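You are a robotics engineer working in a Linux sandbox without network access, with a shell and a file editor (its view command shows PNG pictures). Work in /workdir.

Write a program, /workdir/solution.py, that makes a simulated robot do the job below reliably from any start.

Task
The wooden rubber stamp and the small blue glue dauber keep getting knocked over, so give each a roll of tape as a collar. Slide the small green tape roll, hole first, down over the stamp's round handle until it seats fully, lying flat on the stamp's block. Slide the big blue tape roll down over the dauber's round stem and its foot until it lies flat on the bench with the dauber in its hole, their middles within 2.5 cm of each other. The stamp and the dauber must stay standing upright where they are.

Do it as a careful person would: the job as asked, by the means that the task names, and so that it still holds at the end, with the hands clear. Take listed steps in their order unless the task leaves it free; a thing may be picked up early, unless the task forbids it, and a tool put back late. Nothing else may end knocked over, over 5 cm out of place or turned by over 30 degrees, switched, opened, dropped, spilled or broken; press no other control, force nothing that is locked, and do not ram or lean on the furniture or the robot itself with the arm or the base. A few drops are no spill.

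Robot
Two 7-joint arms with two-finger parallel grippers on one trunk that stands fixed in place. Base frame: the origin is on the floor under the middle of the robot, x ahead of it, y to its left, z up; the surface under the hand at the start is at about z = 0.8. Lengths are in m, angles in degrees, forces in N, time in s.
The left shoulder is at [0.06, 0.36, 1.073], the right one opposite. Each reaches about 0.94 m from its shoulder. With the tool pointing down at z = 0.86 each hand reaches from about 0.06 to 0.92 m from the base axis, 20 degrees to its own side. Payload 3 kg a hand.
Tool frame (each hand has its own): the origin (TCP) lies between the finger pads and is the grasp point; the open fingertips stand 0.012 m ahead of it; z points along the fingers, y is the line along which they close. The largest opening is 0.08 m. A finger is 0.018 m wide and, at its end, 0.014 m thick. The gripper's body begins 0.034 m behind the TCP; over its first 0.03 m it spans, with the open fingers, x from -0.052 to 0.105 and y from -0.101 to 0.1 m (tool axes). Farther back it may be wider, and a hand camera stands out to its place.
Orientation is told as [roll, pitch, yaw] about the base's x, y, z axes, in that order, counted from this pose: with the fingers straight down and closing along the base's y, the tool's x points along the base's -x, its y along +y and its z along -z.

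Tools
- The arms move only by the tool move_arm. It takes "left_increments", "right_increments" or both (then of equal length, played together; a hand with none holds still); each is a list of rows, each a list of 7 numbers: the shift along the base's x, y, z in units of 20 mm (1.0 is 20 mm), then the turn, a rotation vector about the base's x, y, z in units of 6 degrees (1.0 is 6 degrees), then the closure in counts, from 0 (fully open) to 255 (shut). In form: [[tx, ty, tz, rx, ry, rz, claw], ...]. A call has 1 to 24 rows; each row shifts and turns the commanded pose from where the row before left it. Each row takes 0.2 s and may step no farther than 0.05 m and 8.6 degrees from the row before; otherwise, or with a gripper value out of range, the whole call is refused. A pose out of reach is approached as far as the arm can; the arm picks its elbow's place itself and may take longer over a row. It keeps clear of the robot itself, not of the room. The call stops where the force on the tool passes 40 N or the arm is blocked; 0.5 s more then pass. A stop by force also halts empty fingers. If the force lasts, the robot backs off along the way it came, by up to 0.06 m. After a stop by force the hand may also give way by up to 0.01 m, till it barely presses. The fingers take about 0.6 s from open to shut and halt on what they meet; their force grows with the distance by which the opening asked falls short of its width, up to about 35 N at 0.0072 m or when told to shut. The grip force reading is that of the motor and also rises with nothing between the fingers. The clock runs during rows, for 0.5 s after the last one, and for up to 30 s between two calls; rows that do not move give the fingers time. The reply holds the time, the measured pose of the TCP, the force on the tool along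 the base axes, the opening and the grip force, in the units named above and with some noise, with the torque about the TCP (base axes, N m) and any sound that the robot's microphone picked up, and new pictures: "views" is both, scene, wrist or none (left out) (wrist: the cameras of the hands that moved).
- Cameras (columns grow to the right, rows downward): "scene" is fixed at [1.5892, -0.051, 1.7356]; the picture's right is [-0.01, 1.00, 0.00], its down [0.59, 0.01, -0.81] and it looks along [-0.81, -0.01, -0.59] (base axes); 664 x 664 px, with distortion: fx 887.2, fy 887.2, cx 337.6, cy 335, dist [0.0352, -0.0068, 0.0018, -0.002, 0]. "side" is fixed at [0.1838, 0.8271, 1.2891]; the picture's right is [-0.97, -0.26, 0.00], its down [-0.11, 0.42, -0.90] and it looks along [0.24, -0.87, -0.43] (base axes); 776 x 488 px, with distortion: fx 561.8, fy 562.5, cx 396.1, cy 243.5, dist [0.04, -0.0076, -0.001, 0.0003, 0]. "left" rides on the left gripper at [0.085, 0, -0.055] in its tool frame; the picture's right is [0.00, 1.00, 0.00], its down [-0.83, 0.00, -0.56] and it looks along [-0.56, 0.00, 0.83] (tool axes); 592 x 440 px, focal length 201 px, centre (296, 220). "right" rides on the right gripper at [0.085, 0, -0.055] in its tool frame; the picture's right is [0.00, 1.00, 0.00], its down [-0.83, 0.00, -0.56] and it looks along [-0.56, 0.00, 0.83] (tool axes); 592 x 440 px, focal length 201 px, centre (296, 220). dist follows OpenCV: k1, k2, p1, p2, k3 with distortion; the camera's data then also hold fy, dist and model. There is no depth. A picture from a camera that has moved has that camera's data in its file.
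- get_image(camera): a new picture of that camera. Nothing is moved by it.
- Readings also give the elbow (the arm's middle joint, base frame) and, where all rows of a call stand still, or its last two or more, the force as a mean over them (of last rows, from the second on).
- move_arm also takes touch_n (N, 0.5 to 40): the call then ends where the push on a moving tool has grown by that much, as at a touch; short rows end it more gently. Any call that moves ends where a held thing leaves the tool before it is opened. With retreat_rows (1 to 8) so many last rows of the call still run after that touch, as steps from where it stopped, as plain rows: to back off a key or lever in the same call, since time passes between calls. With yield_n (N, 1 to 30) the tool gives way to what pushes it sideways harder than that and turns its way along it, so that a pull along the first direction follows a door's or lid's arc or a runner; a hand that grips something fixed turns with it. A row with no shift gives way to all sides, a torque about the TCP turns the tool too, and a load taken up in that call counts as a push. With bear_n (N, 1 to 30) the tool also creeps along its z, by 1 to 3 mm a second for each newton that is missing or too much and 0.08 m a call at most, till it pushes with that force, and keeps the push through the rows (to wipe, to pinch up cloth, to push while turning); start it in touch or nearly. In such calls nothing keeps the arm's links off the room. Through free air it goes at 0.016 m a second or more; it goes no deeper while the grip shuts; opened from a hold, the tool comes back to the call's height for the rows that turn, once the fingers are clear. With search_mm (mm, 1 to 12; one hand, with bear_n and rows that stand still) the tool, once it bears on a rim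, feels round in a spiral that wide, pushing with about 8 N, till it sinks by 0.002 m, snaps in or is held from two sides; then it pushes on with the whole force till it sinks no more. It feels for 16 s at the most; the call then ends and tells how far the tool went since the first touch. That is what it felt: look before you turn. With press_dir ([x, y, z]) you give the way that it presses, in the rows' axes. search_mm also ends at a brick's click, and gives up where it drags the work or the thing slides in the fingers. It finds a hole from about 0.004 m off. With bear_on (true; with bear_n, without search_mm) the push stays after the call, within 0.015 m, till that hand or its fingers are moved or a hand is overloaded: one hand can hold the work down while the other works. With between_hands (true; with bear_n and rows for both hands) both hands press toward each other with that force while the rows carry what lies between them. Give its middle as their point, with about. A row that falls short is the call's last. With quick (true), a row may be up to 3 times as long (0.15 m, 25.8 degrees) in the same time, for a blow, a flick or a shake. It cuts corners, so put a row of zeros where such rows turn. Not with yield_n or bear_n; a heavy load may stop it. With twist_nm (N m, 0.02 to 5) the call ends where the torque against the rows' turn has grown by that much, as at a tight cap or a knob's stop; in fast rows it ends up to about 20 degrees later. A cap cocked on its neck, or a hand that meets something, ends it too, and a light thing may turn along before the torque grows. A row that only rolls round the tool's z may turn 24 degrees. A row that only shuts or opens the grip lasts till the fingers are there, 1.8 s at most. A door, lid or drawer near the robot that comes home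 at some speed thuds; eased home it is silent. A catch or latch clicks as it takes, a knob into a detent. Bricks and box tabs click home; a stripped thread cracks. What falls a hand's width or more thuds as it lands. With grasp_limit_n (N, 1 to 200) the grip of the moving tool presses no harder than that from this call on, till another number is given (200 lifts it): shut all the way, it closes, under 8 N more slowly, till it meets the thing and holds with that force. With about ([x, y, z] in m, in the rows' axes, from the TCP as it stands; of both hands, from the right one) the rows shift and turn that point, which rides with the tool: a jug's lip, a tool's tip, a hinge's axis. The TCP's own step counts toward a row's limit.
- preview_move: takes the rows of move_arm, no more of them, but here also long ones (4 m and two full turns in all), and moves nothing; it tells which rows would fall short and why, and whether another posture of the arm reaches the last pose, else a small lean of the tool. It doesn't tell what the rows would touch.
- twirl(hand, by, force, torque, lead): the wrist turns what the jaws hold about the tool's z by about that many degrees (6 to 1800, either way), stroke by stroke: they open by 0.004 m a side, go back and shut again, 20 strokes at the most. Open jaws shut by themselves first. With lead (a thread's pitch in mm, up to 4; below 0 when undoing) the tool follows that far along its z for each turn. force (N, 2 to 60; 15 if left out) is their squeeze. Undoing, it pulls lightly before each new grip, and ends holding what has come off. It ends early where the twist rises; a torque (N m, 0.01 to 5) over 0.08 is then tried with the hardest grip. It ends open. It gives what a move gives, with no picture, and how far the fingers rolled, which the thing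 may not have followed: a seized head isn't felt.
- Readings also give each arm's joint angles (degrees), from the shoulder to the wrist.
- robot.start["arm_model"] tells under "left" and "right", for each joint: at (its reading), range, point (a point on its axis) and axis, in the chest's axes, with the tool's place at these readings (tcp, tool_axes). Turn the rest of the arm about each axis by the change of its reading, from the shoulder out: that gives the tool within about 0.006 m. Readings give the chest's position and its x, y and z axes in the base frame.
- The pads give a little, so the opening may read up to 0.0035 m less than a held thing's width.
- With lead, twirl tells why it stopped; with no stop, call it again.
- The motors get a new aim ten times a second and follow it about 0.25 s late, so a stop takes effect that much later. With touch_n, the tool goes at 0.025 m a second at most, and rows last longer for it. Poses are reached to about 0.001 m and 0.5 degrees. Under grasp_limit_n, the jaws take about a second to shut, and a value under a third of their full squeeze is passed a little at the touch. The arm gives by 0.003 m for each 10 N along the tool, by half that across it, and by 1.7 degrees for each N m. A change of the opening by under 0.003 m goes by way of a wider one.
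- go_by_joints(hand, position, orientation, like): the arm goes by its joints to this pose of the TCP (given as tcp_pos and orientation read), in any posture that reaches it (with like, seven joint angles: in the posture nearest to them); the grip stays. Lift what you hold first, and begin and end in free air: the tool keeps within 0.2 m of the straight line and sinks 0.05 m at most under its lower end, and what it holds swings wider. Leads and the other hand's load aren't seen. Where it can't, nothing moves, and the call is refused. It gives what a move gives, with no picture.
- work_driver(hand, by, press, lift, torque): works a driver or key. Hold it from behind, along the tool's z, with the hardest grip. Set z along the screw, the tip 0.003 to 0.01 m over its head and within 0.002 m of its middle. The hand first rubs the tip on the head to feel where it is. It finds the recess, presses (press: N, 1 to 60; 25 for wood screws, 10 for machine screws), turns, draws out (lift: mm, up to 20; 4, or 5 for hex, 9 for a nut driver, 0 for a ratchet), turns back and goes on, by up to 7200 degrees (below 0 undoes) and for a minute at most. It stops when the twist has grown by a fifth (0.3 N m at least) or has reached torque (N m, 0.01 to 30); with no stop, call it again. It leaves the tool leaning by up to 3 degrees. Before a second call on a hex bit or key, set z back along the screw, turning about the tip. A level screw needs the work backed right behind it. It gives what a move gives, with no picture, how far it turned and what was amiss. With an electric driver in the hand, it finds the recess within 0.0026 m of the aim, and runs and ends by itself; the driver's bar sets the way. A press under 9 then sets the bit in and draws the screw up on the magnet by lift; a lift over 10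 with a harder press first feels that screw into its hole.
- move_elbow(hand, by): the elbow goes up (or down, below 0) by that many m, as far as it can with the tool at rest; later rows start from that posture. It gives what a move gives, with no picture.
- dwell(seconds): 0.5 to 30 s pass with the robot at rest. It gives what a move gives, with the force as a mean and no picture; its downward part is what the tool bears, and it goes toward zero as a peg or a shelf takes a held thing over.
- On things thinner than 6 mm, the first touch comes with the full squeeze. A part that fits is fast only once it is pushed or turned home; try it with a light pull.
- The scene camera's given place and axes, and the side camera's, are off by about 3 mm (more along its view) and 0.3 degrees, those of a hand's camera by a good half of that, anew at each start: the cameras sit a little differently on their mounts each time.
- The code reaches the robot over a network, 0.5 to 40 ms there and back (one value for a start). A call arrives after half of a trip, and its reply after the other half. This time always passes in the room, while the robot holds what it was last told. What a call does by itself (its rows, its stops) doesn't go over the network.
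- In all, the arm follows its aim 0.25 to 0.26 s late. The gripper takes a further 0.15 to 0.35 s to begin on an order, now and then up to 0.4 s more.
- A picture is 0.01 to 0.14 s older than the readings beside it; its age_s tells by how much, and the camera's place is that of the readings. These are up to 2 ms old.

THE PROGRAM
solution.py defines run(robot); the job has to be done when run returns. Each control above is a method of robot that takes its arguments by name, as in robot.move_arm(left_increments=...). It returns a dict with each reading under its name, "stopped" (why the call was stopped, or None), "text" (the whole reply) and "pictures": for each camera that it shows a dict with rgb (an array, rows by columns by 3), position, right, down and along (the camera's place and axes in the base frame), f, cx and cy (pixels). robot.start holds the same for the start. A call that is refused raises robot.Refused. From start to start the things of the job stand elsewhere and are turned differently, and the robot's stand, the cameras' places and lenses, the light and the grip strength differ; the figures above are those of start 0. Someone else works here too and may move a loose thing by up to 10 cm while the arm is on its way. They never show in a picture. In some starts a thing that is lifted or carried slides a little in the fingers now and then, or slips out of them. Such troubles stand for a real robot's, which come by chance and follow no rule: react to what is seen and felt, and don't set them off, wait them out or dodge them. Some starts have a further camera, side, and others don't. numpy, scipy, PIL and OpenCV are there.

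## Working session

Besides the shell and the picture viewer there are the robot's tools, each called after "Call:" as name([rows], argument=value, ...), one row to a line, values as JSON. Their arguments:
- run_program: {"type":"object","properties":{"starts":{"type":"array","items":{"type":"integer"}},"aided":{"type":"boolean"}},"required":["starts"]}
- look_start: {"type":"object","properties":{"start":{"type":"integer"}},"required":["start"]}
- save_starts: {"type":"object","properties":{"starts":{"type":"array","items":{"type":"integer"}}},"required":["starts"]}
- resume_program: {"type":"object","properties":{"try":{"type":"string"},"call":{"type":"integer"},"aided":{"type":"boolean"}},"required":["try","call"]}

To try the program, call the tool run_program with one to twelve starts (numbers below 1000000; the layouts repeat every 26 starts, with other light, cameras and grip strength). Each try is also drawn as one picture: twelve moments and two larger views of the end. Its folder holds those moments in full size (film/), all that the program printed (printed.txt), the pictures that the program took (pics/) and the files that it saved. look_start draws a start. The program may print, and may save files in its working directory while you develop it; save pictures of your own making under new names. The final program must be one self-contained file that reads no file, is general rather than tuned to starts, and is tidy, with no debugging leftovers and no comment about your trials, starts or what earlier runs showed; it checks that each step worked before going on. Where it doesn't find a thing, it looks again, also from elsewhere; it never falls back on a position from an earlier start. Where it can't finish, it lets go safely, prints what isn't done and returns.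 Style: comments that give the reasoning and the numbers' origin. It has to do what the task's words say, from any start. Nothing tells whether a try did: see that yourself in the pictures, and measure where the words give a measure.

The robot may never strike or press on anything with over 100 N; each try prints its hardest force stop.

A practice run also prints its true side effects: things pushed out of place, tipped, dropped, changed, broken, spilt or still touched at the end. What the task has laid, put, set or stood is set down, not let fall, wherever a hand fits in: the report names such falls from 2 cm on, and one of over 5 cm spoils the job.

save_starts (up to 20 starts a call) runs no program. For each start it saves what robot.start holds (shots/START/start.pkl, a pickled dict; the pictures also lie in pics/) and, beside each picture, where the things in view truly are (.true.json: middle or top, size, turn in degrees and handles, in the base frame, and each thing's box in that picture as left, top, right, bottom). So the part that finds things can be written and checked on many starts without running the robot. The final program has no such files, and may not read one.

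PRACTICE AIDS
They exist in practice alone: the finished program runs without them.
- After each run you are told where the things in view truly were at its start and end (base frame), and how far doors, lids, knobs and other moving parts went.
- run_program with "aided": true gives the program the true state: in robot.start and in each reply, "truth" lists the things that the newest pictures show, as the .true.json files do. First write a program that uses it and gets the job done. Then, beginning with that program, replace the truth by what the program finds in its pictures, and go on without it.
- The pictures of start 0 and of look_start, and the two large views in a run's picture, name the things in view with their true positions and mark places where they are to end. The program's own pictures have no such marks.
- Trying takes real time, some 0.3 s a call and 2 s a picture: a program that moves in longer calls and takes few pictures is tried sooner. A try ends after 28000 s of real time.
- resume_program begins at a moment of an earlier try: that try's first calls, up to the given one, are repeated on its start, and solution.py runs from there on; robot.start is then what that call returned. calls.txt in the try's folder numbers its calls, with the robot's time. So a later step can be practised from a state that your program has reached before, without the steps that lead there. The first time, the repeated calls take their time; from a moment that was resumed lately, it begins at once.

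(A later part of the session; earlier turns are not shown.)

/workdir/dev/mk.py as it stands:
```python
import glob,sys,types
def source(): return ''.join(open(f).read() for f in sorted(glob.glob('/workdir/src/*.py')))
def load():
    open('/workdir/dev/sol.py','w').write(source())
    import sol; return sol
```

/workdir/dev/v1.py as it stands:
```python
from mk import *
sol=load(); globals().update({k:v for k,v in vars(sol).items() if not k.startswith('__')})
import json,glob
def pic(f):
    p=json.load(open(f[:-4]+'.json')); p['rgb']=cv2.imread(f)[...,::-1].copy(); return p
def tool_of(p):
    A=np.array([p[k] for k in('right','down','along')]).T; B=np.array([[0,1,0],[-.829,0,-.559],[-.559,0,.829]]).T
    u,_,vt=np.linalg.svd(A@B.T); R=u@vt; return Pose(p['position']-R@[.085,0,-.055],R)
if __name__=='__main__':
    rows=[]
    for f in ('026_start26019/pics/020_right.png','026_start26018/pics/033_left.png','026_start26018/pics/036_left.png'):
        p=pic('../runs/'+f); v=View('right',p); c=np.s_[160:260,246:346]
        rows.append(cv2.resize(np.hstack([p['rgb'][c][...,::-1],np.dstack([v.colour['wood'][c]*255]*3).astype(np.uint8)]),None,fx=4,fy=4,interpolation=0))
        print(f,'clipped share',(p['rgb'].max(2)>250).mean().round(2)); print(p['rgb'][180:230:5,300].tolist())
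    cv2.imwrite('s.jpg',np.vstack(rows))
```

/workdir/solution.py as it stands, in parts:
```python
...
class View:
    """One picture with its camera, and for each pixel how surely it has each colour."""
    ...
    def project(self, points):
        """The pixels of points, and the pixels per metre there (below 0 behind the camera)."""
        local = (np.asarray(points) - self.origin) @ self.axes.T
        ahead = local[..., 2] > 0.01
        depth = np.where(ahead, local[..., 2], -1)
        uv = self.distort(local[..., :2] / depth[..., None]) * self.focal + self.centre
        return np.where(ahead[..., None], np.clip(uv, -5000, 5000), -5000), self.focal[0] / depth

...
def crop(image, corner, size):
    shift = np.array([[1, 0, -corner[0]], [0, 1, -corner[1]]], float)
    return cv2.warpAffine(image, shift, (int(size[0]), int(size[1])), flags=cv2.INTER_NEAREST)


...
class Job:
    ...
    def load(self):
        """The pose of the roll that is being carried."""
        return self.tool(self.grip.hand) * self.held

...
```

Call:
run_program(starts=[52014,52015,52016,52017,52018,52019,52020,52021,52022,52023,52024,52025])

```text
start 52014: the program ran to its end; ended at 109 s after 66 calls; force stops 0; side effects: none; picture: runs/029_start52014/film.png
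truly, at the start (base frame, m): insulating tape middle [0.338, -0.298, 0.809], turned 75.0 degrees; rubber stamp middle [0.599, -0.217, 0.839], turned 11.0 degrees; masking tape middle [0.418, 0.155, 0.812], turned -170.0 degrees; steel bench top top [0.738, 0.025, 0.8], turned -90.0 degrees; pine blank middle [0.669, 0.072, 0.834], turned -89.0 degrees; pine blank middle [0.672, -0.043, 0.834], turned -88.0 degrees; pine blank middle [0.67, 0.074, 0.822], turned -90.0 degrees; pine blank middle [0.671, -0.043, 0.822], turned -88.0 degrees; blue parts box middle [0.67, 0.015, 0.822], turned -90.0 degrees; pine blank middle [0.67, 0.072, 0.81], turned -88.0 degrees; pine blank middle [0.672, -0.043, 0.81], turned -90.0 degrees; cork glue pot middle [0.793, 0.05, 0.815], turned -90.0 degrees; yellow clamp lever middle [0.913, 0.025, 0.883], turned to -25.0 degrees (shut -25.0, open 25.0); black vacuum lever middle [0.913, -0.035, 0.883], turned to -25.0 degrees (shut -25.0, open 25.0); red press lever middle [0.913, 0.085, 0.883], turned to -25.0 degrees (shut -25.0, open 25.0); blue glue dauber middle [0.42, -0.231, 0.826], turned -90.0 degrees
truly, at the end (base frame, m): insulating tape middle [0.598, -0.216, 0.826], turned 84.0 degrees; rubber stamp middle [0.599, -0.217, 0.839], turned 11.0 degrees; masking tape middle [0.427, -0.228, 0.812], turned -111.0 degrees; steel bench top top [0.738, 0.025, 0.8], turned -90.0 degrees
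truly, parts that move: yellow clamp lever turns from -25 (shut) to 25 (open) degrees: -25 at the start, -25 to -25 on the way, -25 at the end; black vacuum lever turns from -25 (shut) to 25 (open) degrees: -25 at the start, -25 to -25 on the way, -25 at the end; red press lever turns from -25 (shut) to 25 (open) degrees: -25 at the start, -25 to -25 on the way, -25 at the end; fittings drawer slides from 0 (shut) to 340 (open) mm: 0 at the start, 0 to 0 on the way, 0 at the end; press platen slides from 0 (shut) to 70 (open) mm: -0 at the start, -0 to -0 on the way, -0 at the end; clamp pad slides from 0 (shut) to 30 (open) mm: -0 at the start, -0 to -0 on the way, -0 at the end; packing drawer slides from 0 (shut) to 340 (open) mm: 0 at the start, 0 to 0 on the way, 0 at the end; transfer pusher slides from 0 (shut) to 122 (open) mm: -0 at the start, -0 to -0 on the way, -0 at the end
Setback: the green tape roll has moved under the hand.
Done: the green tape roll around the rubber stamp.
Done: the blue tape roll around the glue dauber.

start 52015: the program ran to its end; ended at 203 s after 148 calls; force stops 0; side effects: none; picture: runs/029_start52015/film.png
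truly, at the start (base frame, m): insulating tape middle [0.518, -0.181, 0.809], turned -168.0 degrees; rubber stamp middle [0.681, -0.29, 0.839], turned 161.0 degrees; masking tape middle [0.592, 0.349, 0.812], turned -92.0 degrees; steel bench top top [0.838, -0.025, 0.8], turned -90.0 degrees; press platen middle [0.851, -0.393, 0.946], slid to -0.0 (shut 0.0, open 0.07); grooved pine coaster middle [0.755, 0.331, 0.806], turned -82.0 degrees; cork pad middle [0.765, 0.191, 0.811], turned -90.0 degrees; cork pad middle [0.766, 0.189, 0.808], turned -93.0 degrees; cork pad middle [0.765, 0.192, 0.805], turned -88.0 degrees; green cork tray middle [0.765, 0.191, 0.809], turned -90.0 degrees; clamp pad middle [0.727, -0.484, 0.83], slid to -0.0 (shut 0.0, open 0.03); pine blank middle [0.769, 0.038, 0.834], turned -89.0 degrees; grooved pine coaster middle [0.75, 0.466, 0.806], turned -96.0 degrees; pine blank middle [0.77, 0.04, 0.822], turned -90.0 degrees; blue glue dauber middle [0.491, -0.018, 0.826], turned -90.0 degrees; fittings drawer middle [0.556, -0.307, 0.675], slid to 0.0 (shut 0.0, open 0.34)
truly, at the end (base frame, m): insulating tape middle [0.684, -0.288, 0.826], turned -166.0 degrees; rubber stamp middle [0.681, -0.29, 0.839], turned 161.0 degrees; masking tape middle [0.495, -0.012, 0.812], turned -150.0 degrees; steel bench top top [0.838, -0.025, 0.8], turned -90.0 degrees
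truly, parts that move: press platen slides from 0 (shut) to 70 (open) mm: -0 at the start, -0 to -0 on the way, -0 at the end; clamp pad slides from 0 (shut) to 30 (open) mm: -0 at the start, -0 to -0 on the way, -0 at the end; fittings drawer slides from 0 (shut) to 340 (open) mm: 0 at the start, 0 to 0 on the way, 0 at the end; packing drawer slides from 0 (shut) to 340 (open) mm: 0 at the start, 0 to 0 on the way, 0 at the end; black vacuum lever turns from -25 (shut) to 25 (open) degrees: -25 at the start, -25 to -25 on the way, -25 at the end; tools drawer slides from 0 (shut) to 340 (open) mm: 0 at the start, 0 to 0 on the way, 0 at the end; stock drawer slides from 0 (shut) to 340 (open) mm: 0 at the start, 0 to 0 on the way, 0 at the end; transfer pusher slides from 0 (shut) to 122 (open) mm: -0 at the start, -0 to -0 on the way, -0 at the end
Setback: the green tape roll has slipped out of the fingers.
Setback: the green tape roll has slipped out of the fingers.
Setback: the green tape roll has slipped out of the fingers.
Setback: the blue tape roll has slipped out of the fingers.
Setback: the blue tape roll has slipped out of the fingers.
Done: the green tape roll around the rubber stamp.
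Done: the blue tape roll around the glue dauber.

start 52016: the program ran to its end; ended at 134 s after 92 calls; force stops 0; side effects: none; picture: runs/029_start52016/film.png
truly, at the start (base frame, m): insulating tape middle [0.825, -0.322, 0.809], turned 111.0 degrees; rubber stamp middle [0.764, -0.024, 0.839], turned 171.0 degrees; masking tape middle [0.47, 0.251, 0.812], turned 135.0 degrees; steel bench top top [0.893, 0.151, 0.8], turned -45.0 degrees; cork pad middle [0.692, 0.248, 0.811], turned -45.0 degrees; cork pad middle [0.694, 0.248, 0.808], turned -48.0 degrees; cork pad middle [0.692, 0.25, 0.805], turned -43.0 degrees; green cork tray middle [0.692, 0.248, 0.809], turned -45.0 degrees; grooved pine coaster middle [0.586, 0.34, 0.806], turned -37.0 degrees; pine blank middle [0.803, 0.143, 0.834], turned -43.0 degrees; pine blank middle [0.803, 0.146, 0.822], turned -45.0 degrees; pine blank middle [0.804, 0.144, 0.81], turned -43.0 degrees; grooved pine coaster middle [0.487, 0.432, 0.806], turned -51.0 degrees; sanding block middle [0.692, 0.425, 0.815], turned -35.0 degrees; blue glue dauber middle [0.753, -0.153, 0.826], turned -45.0 degrees; blue parts box middle [0.844, 0.104, 0.822], turned -45.0 degrees
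truly, at the end (base frame, m): insulating tape middle [0.763, -0.023, 0.826], turned 140.0 degrees; rubber stamp middle [0.764, -0.024, 0.839], turned 171.0 degrees; masking tape middle [0.748, -0.16, 0.812], turned 72.0 degrees; steel bench top top [0.893, 0.151, 0.8], turned -45.0 degrees
truly, parts that move: fittings drawer slides from 0 (shut) to 340 (open) mm: 0 at the start, 0 to 0 on the way, 0 at the end; clamp pad slides from 0 (shut) to 30 (open) mm: -0 at the start, -0 to -0 on the way, -0 at the end; packing drawer slides from 0 (shut) to 340 (open) mm: 0 at the start, 0 to 0 on the way, 0 at the end; press platen slides from 0 (shut) to 70 (open) mm: -0 at the start, -0 to -0 on the way, -0 at the end; tools drawer slides from 0 (shut) to 340 (open) mm: 0 at the start, 0 to 0 on the way, 0 at the end; stock drawer slides from 0 (shut) to 340 (open) mm: 0 at the start, 0 to 0 on the way, 0 at the end
Setback: the blue tape roll has slipped out of the fingers.
Setback: the blue tape roll has slipped out of the fingers.
Done: the green tape roll around the rubber stamp.
Done: the blue tape roll around the glue dauber.

start 52017: the program ran to its end; ended at 98 s after 59 calls; force stops 0; side effects: none; picture: runs/029_start52017/film.png
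truly, at the start (base frame, m): insulating tape middle [0.629, -0.374, 0.809], turned 76.0 degrees; rubber stamp middle [0.709, -0.263, 0.839], turned 14.0 degrees; masking tape middle [0.468, 0.087, 0.812], turned 55.0 degrees; steel bench top top [0.788, -0.075, 0.8], turned -90.0 degrees; press platen middle [0.801, -0.443, 0.946], slid to -0.0 (shut 0.0, open 0.07); blue glue dauber middle [0.546, -0.039, 0.826], turned -90.0 degrees; pine blank middle [0.722, -0.161, 0.834], turned -88.0 degrees; pine blank middle [0.721, -0.161, 0.822], turned -88.0 degrees; clamp pad middle [0.677, -0.534, 0.83], slid to -0.0 (shut 0.0, open 0.03); pine blank middle [0.722, -0.161, 0.81], turned -90.0 degrees; blue parts box middle [0.72, -0.103, 0.822], turned -90.0 degrees
truly, at the end (base frame, m): insulating tape middle [0.709, -0.264, 0.826], turned 81.0 degrees; rubber stamp middle [0.709, -0.263, 0.839], turned 14.0 degrees; masking tape middle [0.538, -0.04, 0.812], turned 27.0 degrees; steel bench top top [0.788, -0.075, 0.8], turned -90.0 degrees
truly, parts that move: press platen slides from 0 (shut) to 70 (open) mm: -0 at the start, -0 to -0 on the way, -0 at the end; clamp pad slides from 0 (shut) to 30 (open) mm: -0 at the start, -0 to -0 on the way, -0 at the end; fittings drawer slides from 0 (shut) to 340 (open) mm: 0 at the start, 0 to 0 on the way, 0 at the end; packing drawer slides from 0 (shut) to 340 (open) mm: 0 at the start, 0 to 0 on the way, 0 at the end; black vacuum lever turns from -25 (shut) to 25 (open) degrees: -25 at the start, -25 to -25 on the way, -25 at the end; yellow clamp lever turns from -25 (shut) to 25 (open) degrees: -25 at the start, -25 to -25 on the way, -25 at the end; tools drawer slides from 0 (shut) to 340 (open) mm: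 0 at the start, 0 to 0 on the way, 0 at the end; stock drawer slides from 0 (shut) to 340 (open) mm: 0 at the start, 0 to 0 on the way, 0 at the end
Done: the green tape roll around the rubber stamp.
Done: the blue tape roll around the glue dauber.

start 52018: the program ran to its end; ended at 141 s after 78 calls; force stops 0; side effects: none; picture: runs/029_start52018/film.png
truly, at the start (base frame, m): insulating tape middle [0.525, -0.172, 0.809], turned -64.0 degrees; rubber stamp middle [0.84, -0.079, 0.839], turned 145.0 degrees; masking tape middle [0.406, 0.361, 0.812], turned -90.0 degrees; steel bench top top [0.688, 0.125, 0.8], turned -90.0 degrees; press platen middle [0.701, -0.243, 0.946], slid to -0.0 (shut 0.0, open 0.07); grooved pine coaster middle [0.719, -0.364, 0.864], turned -90.0 degrees; pine blank middle [0.619, 0.195, 0.834], turned -89.0 degrees; clamp pad middle [0.577, -0.334, 0.83], slid to -0.0 (shut 0.0, open 0.03); cork pad middle [0.615, 0.348, 0.811], turned -90.0 degrees; pine blank middle [0.622, 0.08, 0.834], turned -88.0 degrees; cork pad middle [0.616, 0.346, 0.808], turned -93.0 degrees; cork pad middle [0.615, 0.349, 0.805], turned -88.0 degrees; pine blank middle [0.62, 0.197, 0.822], turned -90.0 degrees; green cork tray middle [0.615, 0.348, 0.809], turned -90.0 degrees; pine blank middle [0.621, 0.08, 0.822], turned -88.0 degrees; black vacuum lever middle [0.863, 0.065, 0.883], turned to -25.0 degrees (shut -25.0, open 25.0)
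truly, at the end (base frame, m): insulating tape middle [0.841, -0.078, 0.826], turned -73.0 degrees; rubber stamp middle [0.84, -0.079, 0.839], turned 145.0 degrees; masking tape middle [0.321, 0.098, 0.812], turned -128.0 degrees; steel bench top top [0.688, 0.125, 0.8], turned -90.0 degrees
truly, parts that move: press platen slides from 0 (shut) to 70 (open) mm: -0 at the start, -0 to -0 on the way, -0 at the end; clamp pad slides from 0 (shut) to 30 (open) mm: -0 at the start, -0 to -0 on the way, -0 at the end; black vacuum lever turns from -25 (shut) to 25 (open) degrees: -25 at the start, -25 to -25 on the way, -25 at the end; yellow clamp lever turns from -25 (shut) to 25 (open) degrees: -25 at the start, -25 to -25 on the way, -25 at the end; transfer pusher slides from 0 (shut) to 122 (open) mm: -0 at the start, -0 to -0 on the way, -0 at the end; fittings drawer slides from 0 (shut) to 340 (open) mm: 0 at the start, 0 to 0 on the way, 0 at the end; red press lever turns from -25 (shut) to 25 (open) degrees: -25 at the start, -25 to -25 on the way, -25 at the end; blue transfer lever turns from -25 (shut) to 25 (open) degrees: -25 at the start, -25 to -25 on the way, -25 at the end
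Setback: the green tape roll lies 54 mm from where it was seen.
Done: the green tape roll around the rubber stamp.
Done: the blue tape roll around the glue dauber.

start 52019: the program ran to its end; ended at 179 s after 141 calls; force stops 0; side effects: none; picture: runs/029_start52019/film.png
truly, at the start (base frame, m): insulating tape middle [0.419, -0.465, 0.809], turned 127.0 degrees; rubber stamp middle [0.573, -0.371, 0.839], turned 89.0 degrees; masking tape middle [0.407, 0.051, 0.812], turned -174.0 degrees; steel bench top top [0.738, -0.075, 0.8], turned -90.0 degrees; blue glue dauber middle [0.44, -0.265, 0.826], turned -90.0 degrees; pine blank middle [0.669, -0.054, 0.834], turned -89.0 degrees; pine blank middle [0.67, -0.052, 0.822], turned -90.0 degrees; pine blank middle [0.67, -0.054, 0.81], turned -88.0 degrees; blue parts box middle [0.67, -0.111, 0.822], turned -90.0 degrees; pine blank middle [0.672, -0.169, 0.834], turned -88.0 degrees; pine blank middle [0.671, -0.169, 0.822], turned -88.0 degrees; cork pad middle [0.665, 0.099, 0.811], turned -90.0 degrees; cork pad middle [0.666, 0.097, 0.808], turned -93.0 degrees; pine blank middle [0.672, -0.169, 0.81], turned -90.0 degrees; clamp pad middle [0.627, -0.534, 0.83], slid to -0.0 (shut 0.0, open 0.03); cork pad middle [0.665, 0.1, 0.805], turned -88.0 degrees
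truly, at the end (base frame, m): insulating tape middle [0.573, -0.37, 0.826], turned -168.0 degrees; rubber stamp middle [0.573, -0.371, 0.839], turned 89.0 degrees; masking tape middle [0.447, -0.266, 0.812], turned 168.0 degrees; steel bench top top [0.738, -0.075, 0.8], turned -90.0 degrees
truly, parts that move: clamp pad slides from 0 (shut) to 30 (open) mm: -0 at the start, -0 to -0 on the way, -0 at the end; press platen slides from 0 (shut) to 70 (open) mm: -0 at the start, -0 to -0 on the way, -0 at the end; fittings drawer slides from 0 (shut) to 340 (open) mm: 0 at the start, 0 to 0 on the way, 0 at the end; packing drawer slides from 0 (shut) to 340 (open) mm: 0 at the start, 0 to 0 on the way, 0 at the end; transfer pusher slides from 0 (shut) to 122 (open) mm: -0 at the start, -0 to -0 on the way, -0 at the end; tools drawer slides from 0 (shut) to 340 (open) mm: 0 at the start, 0 to 0 on the way, 0 at the end; stock drawer slides from 0 (shut) to 340 (open) mm: 0 at the start, 0 to 0 on the way, 0 at the end
Setback: the blue tape roll has slipped out of the fingers.
Setback: the blue tape roll has slipped out of the fingers.
Setback: the blue tape roll has slipped out of the fingers.
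Setback: the blue tape roll has slipped out of the fingers.
Setback: the blue tape roll has slipped out of the fingers.
Done: the green tape roll around the rubber stamp.
Done: the blue tape roll around the glue dauber.

start 52020: the program ran to its end; ended at 201 s after 100 calls; force stops 0; side effects: none; picture: runs/029_start52020/film.png
truly, at the start (base frame, m): insulating tape middle [0.407, -0.3, 0.809], turned 36.0 degrees; rubber stamp middle [0.787, -0.309, 0.839], turned 81.0 degrees; masking tape middle [0.428, 0.378, 0.812], turned -74.0 degrees; steel bench top top [0.738, -0.075, 0.8], turned -90.0 degrees; blue glue dauber middle [0.481, -0.287, 0.826], turned -90.0 degrees; cork pad middle [0.665, 0.144, 0.811], turned -90.0 degrees; cork pad middle [0.666, 0.142, 0.808], turned -93.0 degrees; cork pad middle [0.665, 0.145, 0.805], turned -88.0 degrees; green cork tray middle [0.665, 0.144, 0.809], turned -90.0 degrees; pine blank middle [0.669, -0.009, 0.834], turned -89.0 degrees; pine blank middle [0.67, -0.007, 0.822], turned -90.0 degrees; pine blank middle [0.67, -0.009, 0.81], turned -88.0 degrees; grooved pine coaster middle [0.655, 0.284, 0.806], turned -82.0 degrees; blue parts box middle [0.67, -0.066, 0.822], turned -90.0 degrees; sanding block middle [0.79, 0.269, 0.815], turned -80.0 degrees; clamp pad middle [0.627, -0.534, 0.83], slid to -0.0 (shut 0.0, open 0.03)
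truly, at the end (base frame, m): insulating tape middle [0.787, -0.312, 0.826], turned 152.0 degrees; rubber stamp middle [0.787, -0.309, 0.839], turned 81.0 degrees; masking tape middle [0.475, -0.283, 0.812], turned 106.0 degrees; steel bench top top [0.738, -0.075, 0.8], turned -90.0 degrees
truly, parts that move: clamp pad slides from 0 (shut) to 30 (open) mm: -0 at the start, -0 to -0 on the way, -0 at the end; fittings drawer slides from 0 (shut) to 340 (open) mm: 0 at the start, 0 to 0 on the way, 0 at the end; press platen slides from 0 (shut) to 70 (open) mm: -0 at the start, -0 to -0 on the way, -0 at the end; packing drawer slides from 0 (shut) to 340 (open) mm: 0 at the start, 0 to 0 on the way, 0 at the end; tools drawer slides from 0 (shut) to 340 (open) mm: 0 at the start, 0 to 0 on the way, 0 at the end; black vacuum lever turns from -25 (shut) to 25 (open) degrees: -25 at the start, -25 to -25 on the way, -25 at the end; yellow clamp lever turns from -25 (shut) to 25 (open) degrees: -25 at the start, -25 to -25 on the way, -25 at the end; red press lever turns from -25 (shut) to 25 (open) degrees: -25 at the start, -25 to -25 on the way, -25 at the end
Setback: the green tape roll has slipped out of the fingers.
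Done: the green tape roll around the rubber stamp.
Done: the blue tape roll around the glue dauber.

start 52021: the program ran to its end; ended at 165 s after 99 calls; force stops 0; side effects: none; picture: runs/029_start52021/film.png
truly, at the start (base frame, m): insulating tape middle [0.35, -0.352, 0.809], turned -115.0 degrees; rubber stamp middle [0.89, -0.353, 0.839], turned 90.0 degrees; masking tape middle [0.408, 0.263, 0.812], turned -15.0 degrees; steel bench top top [0.738, -0.125, 0.8], turned -90.0 degrees; press platen middle [0.751, -0.493, 0.946], slid to -0.0 (shut 0.0, open 0.07); pine blank middle [0.672, -0.22, 0.834], turned -88.0 degrees; grooved pine coaster middle [0.655, 0.188, 0.806], turned -82.0 degrees; cork pad middle [0.665, 0.048, 0.811], turned -90.0 degrees; pine blank middle [0.671, -0.22, 0.822], turned -88.0 degrees; cork pad middle [0.666, 0.046, 0.808], turned -93.0 degrees; cork pad middle [0.665, 0.049, 0.805], turned -88.0 degrees; green cork tray middle [0.665, 0.048, 0.809], turned -90.0 degrees; pine blank middle [0.672, -0.22, 0.81], turned -90.0 degrees; blue parts box middle [0.67, -0.162, 0.822], turned -90.0 degrees; blue glue dauber middle [0.409, -0.087, 0.826], turned -90.0 degrees; grooved pine coaster middle [0.65, 0.323, 0.806], turned -96.0 degrees
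truly, at the end (base frame, m): insulating tape middle [0.89, -0.352, 0.826], turned 35.0 degrees; rubber stamp middle [0.89, -0.353, 0.839], turned 90.0 degrees; masking tape middle [0.417, -0.089, 0.812], turned -50.0 degrees; steel bench top top [0.738, -0.125, 0.8], turned -90.0 degrees
truly, parts that move: press platen slides from 0 (shut) to 70 (open) mm: -0 at the start, -0 to -0 on the way, -0 at the end; clamp pad slides from 0 (shut) to 30 (open) mm: -0 at the start, -0 to -0 on the way, -0 at the end; fittings drawer slides from 0 (shut) to 340 (open) mm: 0 at the start, 0 to 0 on the way, 0 at the end; packing drawer slides from 0 (shut) to 340 (open) mm: 0 at the start, 0 to 0 on the way, 0 at the end; black vacuum lever turns from -25 (shut) to 25 (open) degrees: -25 at the start, -25 to -25 on the way, -25 at the end; yellow clamp lever turns from -25 (shut) to 25 (open) degrees: -25 at the start, -25 to -25 on the way, -25 at the end; red press lever turns from -25 (shut) to 25 (open) degrees: -25 at the start, -25 to -25 on the way, -25 at the end; tools drawer slides from 0 (shut) to 340 (open) mm: 0 at the start, 0 to 0 on the way, 0 at the end
Setback: the green tape roll had slid to the fingertips and was laid down.
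Setback: the blue tape roll has slipped out of the fingers.
Done: the green tape roll around the rubber stamp.
Done: the blue tape roll around the glue dauber.

start 52022: the program ran to its end; ended at 126 s after 69 calls; force stops 0; side effects: none; picture: runs/029_start52022/film.png
truly, at the start (base frame, m): insulating tape middle [0.502, -0.008, 0.809], turned 157.0 degrees; rubber stamp middle [0.584, -0.409, 0.839], turned 9.0 degrees; masking tape middle [0.405, 0.237, 0.812], turned 35.0 degrees; steel bench top top [0.738, 0.025, 0.8], turned -90.0 degrees; blue glue dauber middle [0.506, 0.087, 0.826], turned -90.0 degrees; pine blank middle [0.669, 0.043, 0.834], turned -89.0 degrees; cork pad middle [0.665, 0.196, 0.811], turned -90.0 degrees; cork pad middle [0.666, 0.194, 0.808], turned -93.0 degrees; pine blank middle [0.67, 0.045, 0.822], turned -91.0 degrees; cork pad middle [0.665, 0.197, 0.805], turned -88.0 degrees; green cork tray middle [0.665, 0.196, 0.809], turned -90.0 degrees; pine blank middle [0.67, 0.043, 0.81], turned -88.0 degrees; press platen middle [0.751, -0.343, 0.946], slid to -0.0 (shut 0.0, open 0.07); clamp pad middle [0.627, -0.434, 0.83], slid to -0.0 (shut 0.0, open 0.03); blue parts box middle [0.67, -0.014, 0.822], turned -90.0 degrees; pine blank middle [0.672, -0.072, 0.834], turned -88.0 degrees
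truly, at the end (base frame, m): insulating tape middle [0.585, -0.41, 0.826], turned 119.0 degrees; rubber stamp middle [0.584, -0.409, 0.839], turned 9.0 degrees; masking tape middle [0.499, 0.088, 0.812], turned 2.0 degrees; steel bench top top [0.738, 0.025, 0.8], turned -90.0 degrees
truly, parts that move: press platen slides from 0 (shut) to 70 (open) mm: -0 at the start, -0 to -0 on the way, -0 at the end; clamp pad slides from 0 (shut) to 30 (open) mm: -0 at the start, -0 to -0 on the way, -0 at the end; fittings drawer slides from 0 (shut) to 340 (open) mm: 0 at the start, 0 to 0 on the way, 0 at the end; packing drawer slides from 0 (shut) to 340 (open) mm: 0 at the start, 0 to 0 on the way, 0 at the end; transfer pusher slides from 0 (shut) to 122 (open) mm: -0 at the start, -0 to -0 on the way, -0 at the end; tools drawer slides from 0 (shut) to 340 (open) mm: 0 at the start, 0 to 0 on the way, 0 at the end; stock drawer slides from 0 (shut) to 340 (open) mm: 0 at the start, 0 to 0 on the way, 0 at the end
Setback: the green tape roll has moved under the hand.
Done: the green tape roll around the rubber stamp.
Done: the blue tape roll around the glue dauber.

start 52023: the program ran to its end; ended at 105 s after 60 calls; force stops 0; side effects: none; picture: runs/029_start52023/film.png
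truly, at the start (base frame, m): insulating tape middle [0.508, -0.185, 0.809], turned -48.0 degrees; rubber stamp middle [0.858, -0.133, 0.839], turned 45.0 degrees; masking tape middle [0.41, 0.33, 0.812], turned 166.0 degrees; steel bench top top [0.788, -0.025, 0.8], turned -90.0 degrees; press platen middle [0.801, -0.393, 0.946], slid to -0.0 (shut 0.0, open 0.07); blue glue dauber middle [0.492, -0.003, 0.826], turned -90.0 degrees; cork pad middle [0.715, 0.184, 0.811], turned -90.0 degrees; cork pad middle [0.716, 0.182, 0.808], turned -93.0 degrees; cork pad middle [0.715, 0.185, 0.805], turned -88.0 degrees; green cork tray middle [0.715, 0.184, 0.809], turned -90.0 degrees; grooved pine coaster middle [0.705, 0.324, 0.806], turned -82.0 degrees; clamp pad middle [0.677, -0.484, 0.83], slid to -0.0 (shut 0.0, open 0.03); pine blank middle [0.719, 0.031, 0.834], turned -89.0 degrees; pine blank middle [0.72, 0.033, 0.822], turned -91.0 degrees; tools drawer middle [0.507, 0.257, 0.675], slid to 0.0 (shut 0.0, open 0.34); pine blank middle [0.722, -0.084, 0.834], turned -88.0 degrees
truly, at the end (base frame, m): insulating tape middle [0.859, -0.133, 0.826], turned 104.0 degrees; rubber stamp middle [0.858, -0.133, 0.839], turned 45.0 degrees; masking tape middle [0.484, -0.002, 0.812], turned 44.0 degrees; steel bench top top [0.788, -0.025, 0.8], turned -90.0 degrees
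truly, parts that move: press platen slides from 0 (shut) to 70 (open) mm: -0 at the start, -0 to -0 on the way, -0 at the end; clamp pad slides from 0 (shut) to 30 (open) mm: -0 at the start, -0 to -0 on the way, -0 at the end; tools drawer slides from 0 (shut) to 340 (open) mm: 0 at the start, 0 to 0 on the way, 0 at the end; fittings drawer slides from 0 (shut) to 340 (open) mm: 0 at the start, 0 to 0 on the way, 0 at the end; black vacuum lever turns from -25 (shut) to 25 (open) degrees: -25 at the start, -25 to -25 on the way, -25 at the end; yellow clamp lever turns from -25 (shut) to 25 (open) degrees: -25 at the start, -25 to -25 on the way, -25 at the end; red press lever turns from -25 (shut) to 25 (open) degrees: -25 at the start, -25 to -25 on the way, -25 at the end; blue transfer lever turns from -25 (shut) to 25 (open) degrees: -25 at the start, -25 to -25 on the way, -25 at the end
Done: the green tape roll around the rubber stamp.
Done: the blue tape roll around the glue dauber.

start 52024: the program ran to its end; ended at 119 s after 65 calls; force stops 0; side effects: none; picture: runs/029_start52024/film.png
truly, at the start (base frame, m): insulating tape middle [0.334, -0.273, 0.809], turned 174.0 degrees; rubber stamp middle [0.615, -0.261, 0.839], turned 141.0 degrees; masking tape middle [0.465, 0.474, 0.812], turned 120.0 degrees; steel bench top top [0.738, 0.025, 0.8], turned -90.0 degrees; press platen middle [0.751, -0.343, 0.946], slid to -0.0 (shut 0.0, open 0.07); clamp pad middle [0.627, -0.434, 0.83], slid to -0.0 (shut 0.0, open 0.03); cork pad middle [0.665, 0.243, 0.811], turned -90.0 degrees; cork pad middle [0.666, 0.241, 0.808], turned -93.0 degrees; cork pad middle [0.665, 0.244, 0.805], turned -88.0 degrees; grooved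 pine coaster middle [0.769, -0.465, 0.864], turned -90.0 degrees; green cork tray middle [0.665, 0.243, 0.809], turned -90.0 degrees; pine blank middle [0.672, -0.025, 0.834], turned -88.0 degrees; pine blank middle [0.671, -0.025, 0.822], turned -88.0 degrees; grooved pine coaster middle [0.655, 0.383, 0.806], turned -82.0 degrees; pine blank middle [0.669, 0.09, 0.834], turned -89.0 degrees; pine blank middle [0.672, -0.025, 0.81], turned -90.0 degrees
truly, at the end (base frame, m): insulating tape middle [0.615, -0.261, 0.826], turned -58.0 degrees; rubber stamp middle [0.615, -0.261, 0.839], turned 141.0 degrees; masking tape middle [0.471, -0.021, 0.812], turned 44.0 degrees; steel bench top top [0.738, 0.025, 0.8], turned -90.0 degrees
truly, parts that move: press platen slides from 0 (shut) to 70 (open) mm: -0 at the start, -0 to -0 on the way, -0 at the end; clamp pad slides from 0 (shut) to 30 (open) mm: -0 at the start, -0 to -0 on the way, -0 at the end; transfer pusher slides from 0 (shut) to 122 (open) mm: -0 at the start, -0 to -0 on the way, -0 at the end; black vacuum lever turns from -25 (shut) to 25 (open) degrees: -25 at the start, -25 to -25 on the way, -25 at the end; fittings drawer slides from 0 (shut) to 340 (open) mm: 0 at the start, 0 to 0 on the way, 0 at the end; packing drawer slides from 0 (shut) to 340 (open) mm: 0 at the start, 0 to 0 on the way, 0 at the end
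Done: the green tape roll around the rubber stamp.
Done: the blue tape roll around the glue dauber.

start 52025: the program ran to its end; ended at 116 s after 75 calls; force stops 0; side effects: none; picture: runs/029_start52025/film.png
truly, at the start (base frame, m): insulating tape middle [0.575, -0.305, 0.809], turned 122.0 degrees; rubber stamp middle [0.695, -0.316, 0.839], turned 45.0 degrees; masking tape middle [0.489, 0.197, 0.812], turned -134.0 degrees; steel bench top top [0.788, -0.075, 0.8], turned -90.0 degrees; cork pad middle [0.715, 0.092, 0.811], turned -90.0 degrees; cork pad middle [0.716, 0.09, 0.808], turned -93.0 degrees; cork pad middle [0.715, 0.093, 0.805], turned -88.0 degrees; green cork tray middle [0.715, 0.092, 0.809], turned -90.0 degrees; grooved pine coaster middle [0.705, 0.232, 0.806], turned -82.0 degrees; pine blank middle [0.719, -0.061, 0.834], turned -89.0 degrees; pine blank middle [0.72, -0.059, 0.822], turned -90.0 degrees; pine blank middle [0.72, -0.061, 0.81], turned -88.0 degrees; press platen middle [0.801, -0.443, 0.946], slid to -0.0 (shut 0.0, open 0.07); sanding block middle [0.84, 0.217, 0.815], turned -80.0 degrees; blue parts box middle [0.72, -0.118, 0.822], turned -90.0 degrees; grooved pine coaster middle [0.7, 0.367, 0.806], turned -96.0 degrees
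truly, at the end (base frame, m): insulating tape middle [0.697, -0.316, 0.826], turned -118.0 degrees; rubber stamp middle [0.695, -0.316, 0.839], turned 45.0 degrees; masking tape middle [0.455, -0.168, 0.812], turned 111.0 degrees; steel bench top top [0.788, -0.075, 0.8], turned -90.0 degrees
truly, parts that move: press platen slides from 0 (shut) to 70 (open) mm: -0 at the start, -0 to -0 on the way, -0 at the end; clamp pad slides from 0 (shut) to 30 (open) mm: -0 at the start, -0 to -0 on the way, -0 at the end; fittings drawer slides from 0 (shut) to 340 (open) mm: 0 at the start, 0 to 0 on the way, 0 at the end; packing drawer slides from 0 (shut) to 340 (open) mm: 0 at the start, 0 to 0 on the way, 0 at the end; tools drawer slides from 0 (shut) to 340 (open) mm: 0 at the start, 0 to 0 on the way, 0 at the end; stock drawer slides from 0 (shut) to 340 (open) mm: 0 at the start, 0 to 0 on the way, 0 at the end
Setback: the blue tape roll has slipped out of the fingers.
Done: the green tape roll around the rubber stamp.
Done: the blue tape roll around the glue dauber.
```

Call:
run_program(starts=[52000,52001])

```text
start 52000: the program ran to its end; ended at 126 s after 73 calls; force stops 0; side effects: none; picture: runs/030_start52000/film.png
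truly, at the start (base frame, m): insulating tape middle [0.525, -0.312, 0.809], turned -166.0 degrees; rubber stamp middle [0.816, -0.335, 0.839], turned 179.0 degrees; masking tape middle [0.431, 0.301, 0.812], turned 124.0 degrees; steel bench top top [0.688, -0.075, 0.8], turned -90.0 degrees; blue glue dauber middle [0.427, -0.314, 0.826], turned -90.0 degrees; press platen middle [0.701, -0.443, 0.946], slid to -0.0 (shut 0.0, open 0.07); pine blank middle [0.638, -0.153, 0.834], turned -88.0 degrees; pine blank middle [0.637, -0.153, 0.822], turned -88.0 degrees; pine blank middle [0.638, -0.153, 0.81], turned -90.0 degrees; clamp pad middle [0.577, -0.534, 0.83], slid to -0.0 (shut 0.0, open 0.03); blue parts box middle [0.636, -0.095, 0.822], turned -90.0 degrees; fittings drawer middle [0.406, -0.357, 0.675], slid to 0.0 (shut 0.0, open 0.34); pine blank middle [0.635, -0.038, 0.834], turned -89.0 degrees; pine blank middle [0.636, -0.036, 0.822], turned -91.0 degrees; pine blank middle [0.636, -0.038, 0.81], turned -88.0 degrees; cork pad middle [0.631, 0.115, 0.811], turned -90.0 degrees
truly, at the end (base frame, m): insulating tape middle [0.815, -0.335, 0.826], turned -141.0 degrees; rubber stamp middle [0.816, -0.335, 0.839], turned 179.0 degrees; masking tape middle [0.433, -0.32, 0.812], turned 78.0 degrees; steel bench top top [0.688, -0.075, 0.8], turned -90.0 degrees
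truly, parts that move: press platen slides from 0 (shut) to 70 (open) mm: -0 at the start, -0 to -0 on the way, -0 at the end; clamp pad slides from 0 (shut) to 30 (open) mm: -0 at the start, -0 to -0 on the way, -0 at the end; fittings drawer slides from 0 (shut) to 340 (open) mm: 0 at the start, 0 to 0 on the way, 0 at the end; packing drawer slides from 0 (shut) to 340 (open) mm: 0 at the start, 0 to 0 on the way, 0 at the end; black vacuum lever turns from -25 (shut) to 25 (open) degrees: -25 at the start, -25 to -25 on the way, -25 at the end; yellow clamp lever turns from -25 (shut) to 25 (open) degrees: -25 at the start, -25 to -25 on the way, -25 at the end; red press lever turns from -25 (shut) to 25 (open) degrees: -25 at the start, -25 to -25 on the way, -25 at the end; tools drawer slides from 0 (shut) to 340 (open) mm: 0 at the start, 0 to 0 on the way, 0 at the end
Setback: the blue tape roll is not where it was seen.
Done: the green tape roll around the rubber stamp.
Done: the blue tape roll around the glue dauber.

start 52001: the program ran to its end; ended at 94 s after 61 calls; force stops 0; side effects: none; picture: runs/030_start52001/film.png
truly, at the start (base frame, m): insulating tape middle [0.439, -0.233, 0.809], turned -81.0 degrees; rubber stamp middle [0.514, -0.382, 0.839], turned 127.0 degrees; masking tape middle [0.451, 0.078, 0.812], turned -154.0 degrees; steel bench top top [0.688, -0.075, 0.8], turned -90.0 degrees; pine blank middle [0.619, -0.038, 0.834], turned -89.0 degrees; blue glue dauber middle [0.36, -0.282, 0.826], turned -90.0 degrees; pine blank middle [0.62, -0.036, 0.822], turned -90.0 degrees; pine blank middle [0.62, -0.038, 0.81], turned -88.0 degrees; cork pad middle [0.615, 0.115, 0.811], turned -90.0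 degrees; cork pad middle [0.616, 0.113, 0.808], turned -93.0 degrees; cork pad middle [0.615, 0.116, 0.805], turned -88.0 degrees; green cork tray middle [0.615, 0.115, 0.809], turned -90.0 degrees; blue parts box middle [0.62, -0.095, 0.822], turned -90.0 degrees; cork glue pot middle [0.743, -0.06, 0.815], turned -90.0 degrees; blue transfer lever middle [0.863, 0.045, 0.883], turned to -25.0 degrees (shut -25.0, open 25.0); red press lever middle [0.863, -0.015, 0.883], turned to -25.0 degrees (shut -25.0, open 25.0)
truly, at the end (base frame, m): insulating tape middle [0.512, -0.381, 0.826], turned -33.0 degrees; rubber stamp middle [0.514, -0.382, 0.839], turned 127.0 degrees; masking tape middle [0.367, -0.282, 0.812], turned 152.0 degrees; steel bench top top [0.688, -0.075, 0.8], turned -90.0 degrees
truly, parts that move: blue transfer lever turns from -25 (shut) to 25 (open) degrees: -25 at the start, -25 to -25 on the way, -25 at the end; red press lever turns from -25 (shut) to 25 (open) degrees: -25 at the start, -25 to -25 on the way, -25 at the end; clamp pad slides from 0 (shut) to 30 (open) mm: -0 at the start, -0 to -0 on the way, -0 at the end; press platen slides from 0 (shut) to 70 (open) mm: -0 at the start, -0 to -0 on the way, -0 at the end; fittings drawer slides from 0 (shut) to 340 (open) mm: 0 at the start, 0 to 0 on the way, 0 at the end; transfer pusher slides from 0 (shut) to 122 (open) mm: -0 at the start, -0 to -0 on the way, -0 at the end; tools drawer slides from 0 (shut) to 340 (open) mm: 0 at the start, 0 to 0 on the way, 0 at the end
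Done: the green tape roll around the rubber stamp.
Done: the blue tape roll around the glue dauber.
```

```bash
cd /workdir; cat runs/0{27,28,29,30}_*/printed.txt | sort | uniq -c; echo; grep -l slipped runs/0{27,28,29,30}_*/printed.txt | wc -l; md5sum solution.py runs/0{27,28,29,30}_*/solution.py | cut -c1-32 | uniq -c; grep -nE "open\(|pickle|imwrite|truth|np\.save|\btrial\b|start [0-9]" solution.py; python3 -m pyflakes solution.py 2>&1 | head
cd dev; cat > v5.py <<'E'
from v1 import *
D=[(.427,-.314),(.36,-.282),(.498,.135),(.506,.058),(.372,-.017),(.473,.036),(.493,.076),(.517,-.035),(.441,-.061),(.422,.176),(.499,-.109),(.403,.226),(.327,.177),(.433,.095),(.42,-.231),(.491,-.018),(.753,-.153),(.546,-.039),(.319,.103),(.44,-.265),(.481,-.287),(.409,-.087),(.506,.087),(.492,-.003),(.478,-.017),(.448,-.164)]
T=[]
for d in sorted(glob.glob('../runs/02[7-9]_*')+glob.glob('../runs/030_*')):
    n=int(d.split('start')[1]); p=pic(sorted(glob.glob(d+'/pics/*_scene.png'))[-1]); v=View('scene',p)
    st=next(t for f in glob.glob(f'../shots/{n%26}/pics/*.true.json') for t in json.load(open(f))['things'] if t['name']=='rubber stamp')['centre']
    c=[cv2.resize(crop(p['rgb'][...,::-1].copy(),np.round(v.project(np.array(x))[0])-48,(96,96)),(150,150),interpolation=cv2.INTER_CUBIC) for x in (st,[*D[n%26],.82])]
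    c=np.hstack(c); cv2.putText(c,str(n),(3,14),0,.5,(0,255,255),1); T.append(c)
T+=[T[0]*0]*(-len(T)%4)
cv2.imwrite('s.jpg',np.vstack([np.hstack(T[i:i+4]) for i in range(0,len(T),4)]))
E
python3 v5.py
```

```text
     27 Done: the blue tape roll around the glue dauber.
     27 Done: the green tape roll around the rubber stamp.
     11 Setback: the blue tape roll has slipped out of the fingers.
      1 Setback: the blue tape roll is not where it was seen.
      1 Setback: the green tape roll had slid to the fingertips and was laid down.
      4 Setback: the green tape roll has moved under the hand.
      6 Setback: the green tape roll has slipped out of the fingers.
      1 Setback: the green tape roll lies 54 mm from where it was seen.

8
     28 8e66d94d86a86890b5488b3cb4ea6156
457:            points = np.array([trial(points) for trial in trials])
python3.13: No module named pyflakes
```

View /workdir/dev/s.jpg

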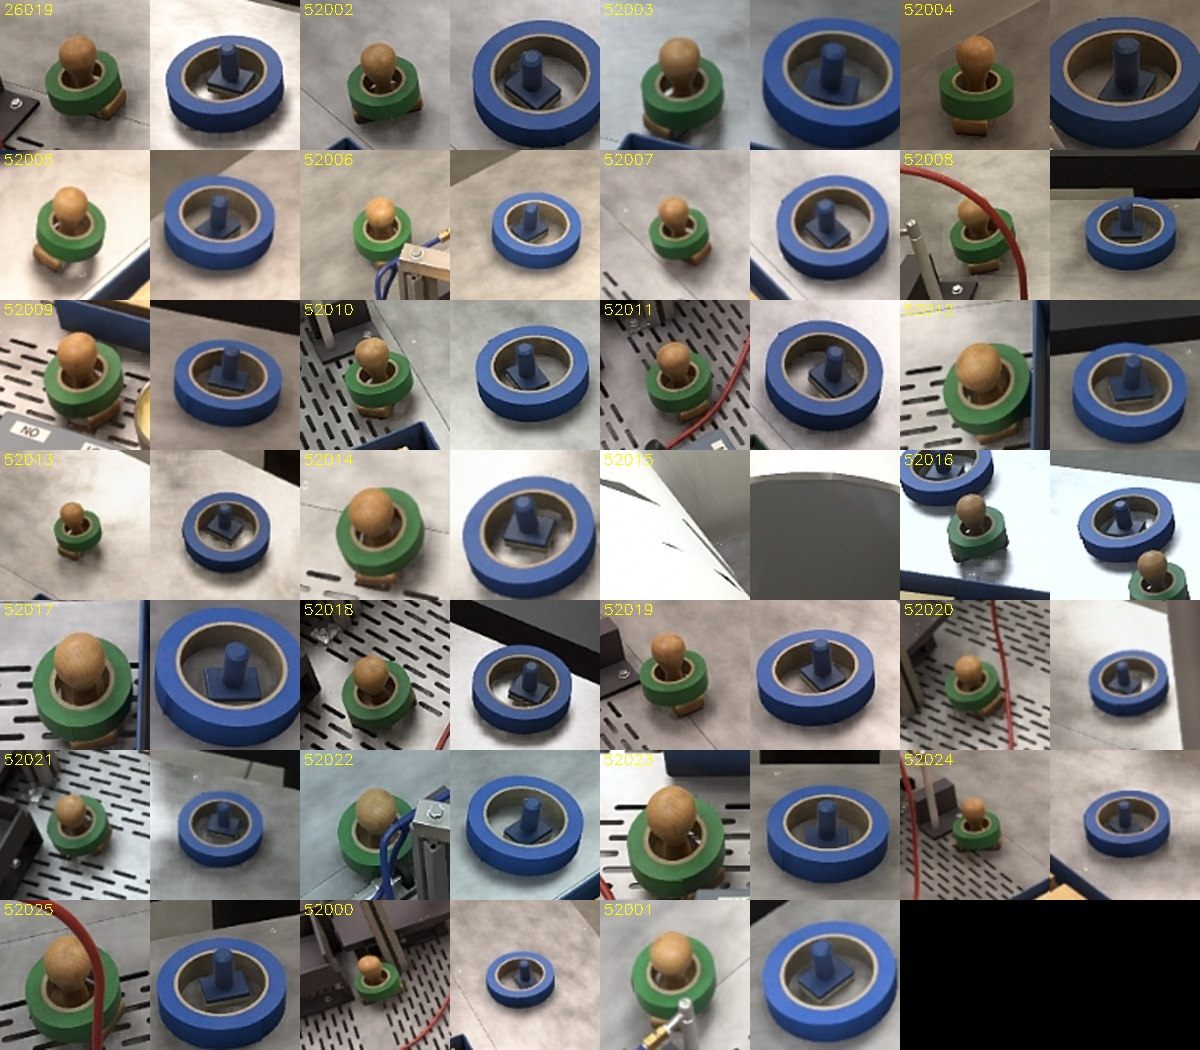

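View /workdir/runs/029_start52015/film.png

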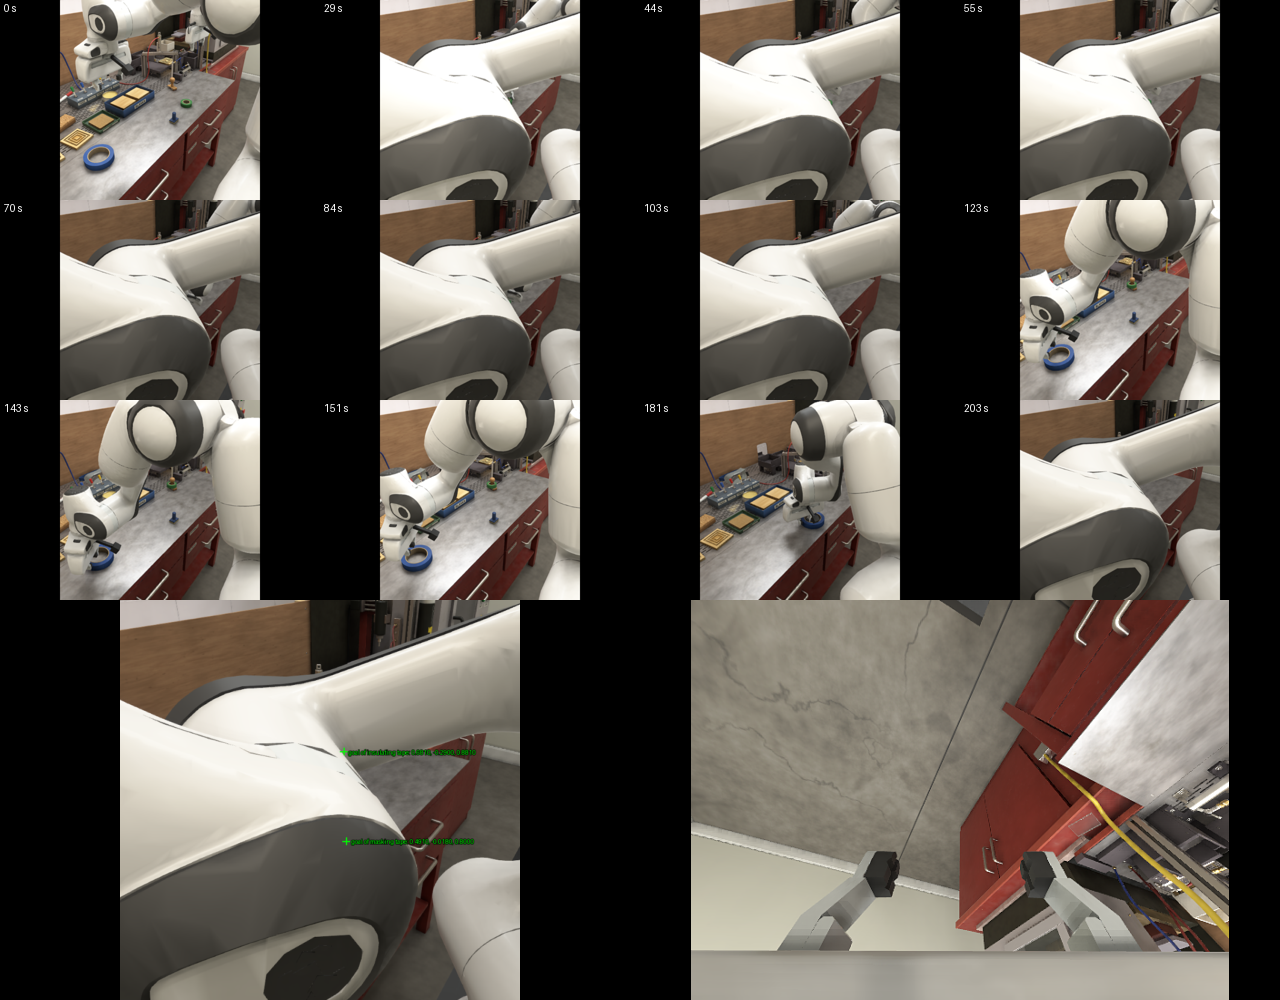

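```bash
cd /workdir; ls runs/029_start52015/pics/*_scene.png | tail -2; ls runs/029_start52015/pics/*.png | tail -1; tail -3 runs/029_start52015/calls.txt | cut -c1-120; md5sum solution.py final_v5.py
```

```text
runs/029_start52015/pics/129_scene.png
runs/029_start52015/pics/166_scene.png
runs/029_start52015/pics/171_right.png
146 198.2 s move_arm
147 198.2 s get_image
148 203.1 s move_arm
8e66d94d86a86890b5488b3cb4ea6156  solution.py
8e66d94d86a86890b5488b3cb4ea6156  final_v5.py
```

View /workdir/runs/029_start52015/pics/171_right.png

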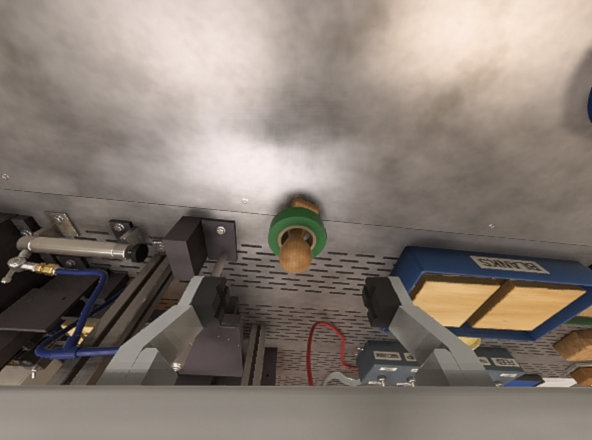

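```bash
cd /workdir; ls runs/029_start52015/pics/*.png | tail -7; python3 -c "
import cv2,glob,numpy as np
f=sorted(glob.glob('runs/029_start52015/pics/*_left.png'))[-2:]
cv2.imwrite('dev/s.jpg',np.hstack([cv2.imread(x) for x in f]))"
```

```text
runs/029_start52015/pics/153_left.png
runs/029_start52015/pics/161_left.png
runs/029_start52015/pics/166_scene.png
runs/029_start52015/pics/167_right.png
runs/029_start52015/pics/168_left.png
runs/029_start52015/pics/169_side.png
runs/029_start52015/pics/171_right.png
```

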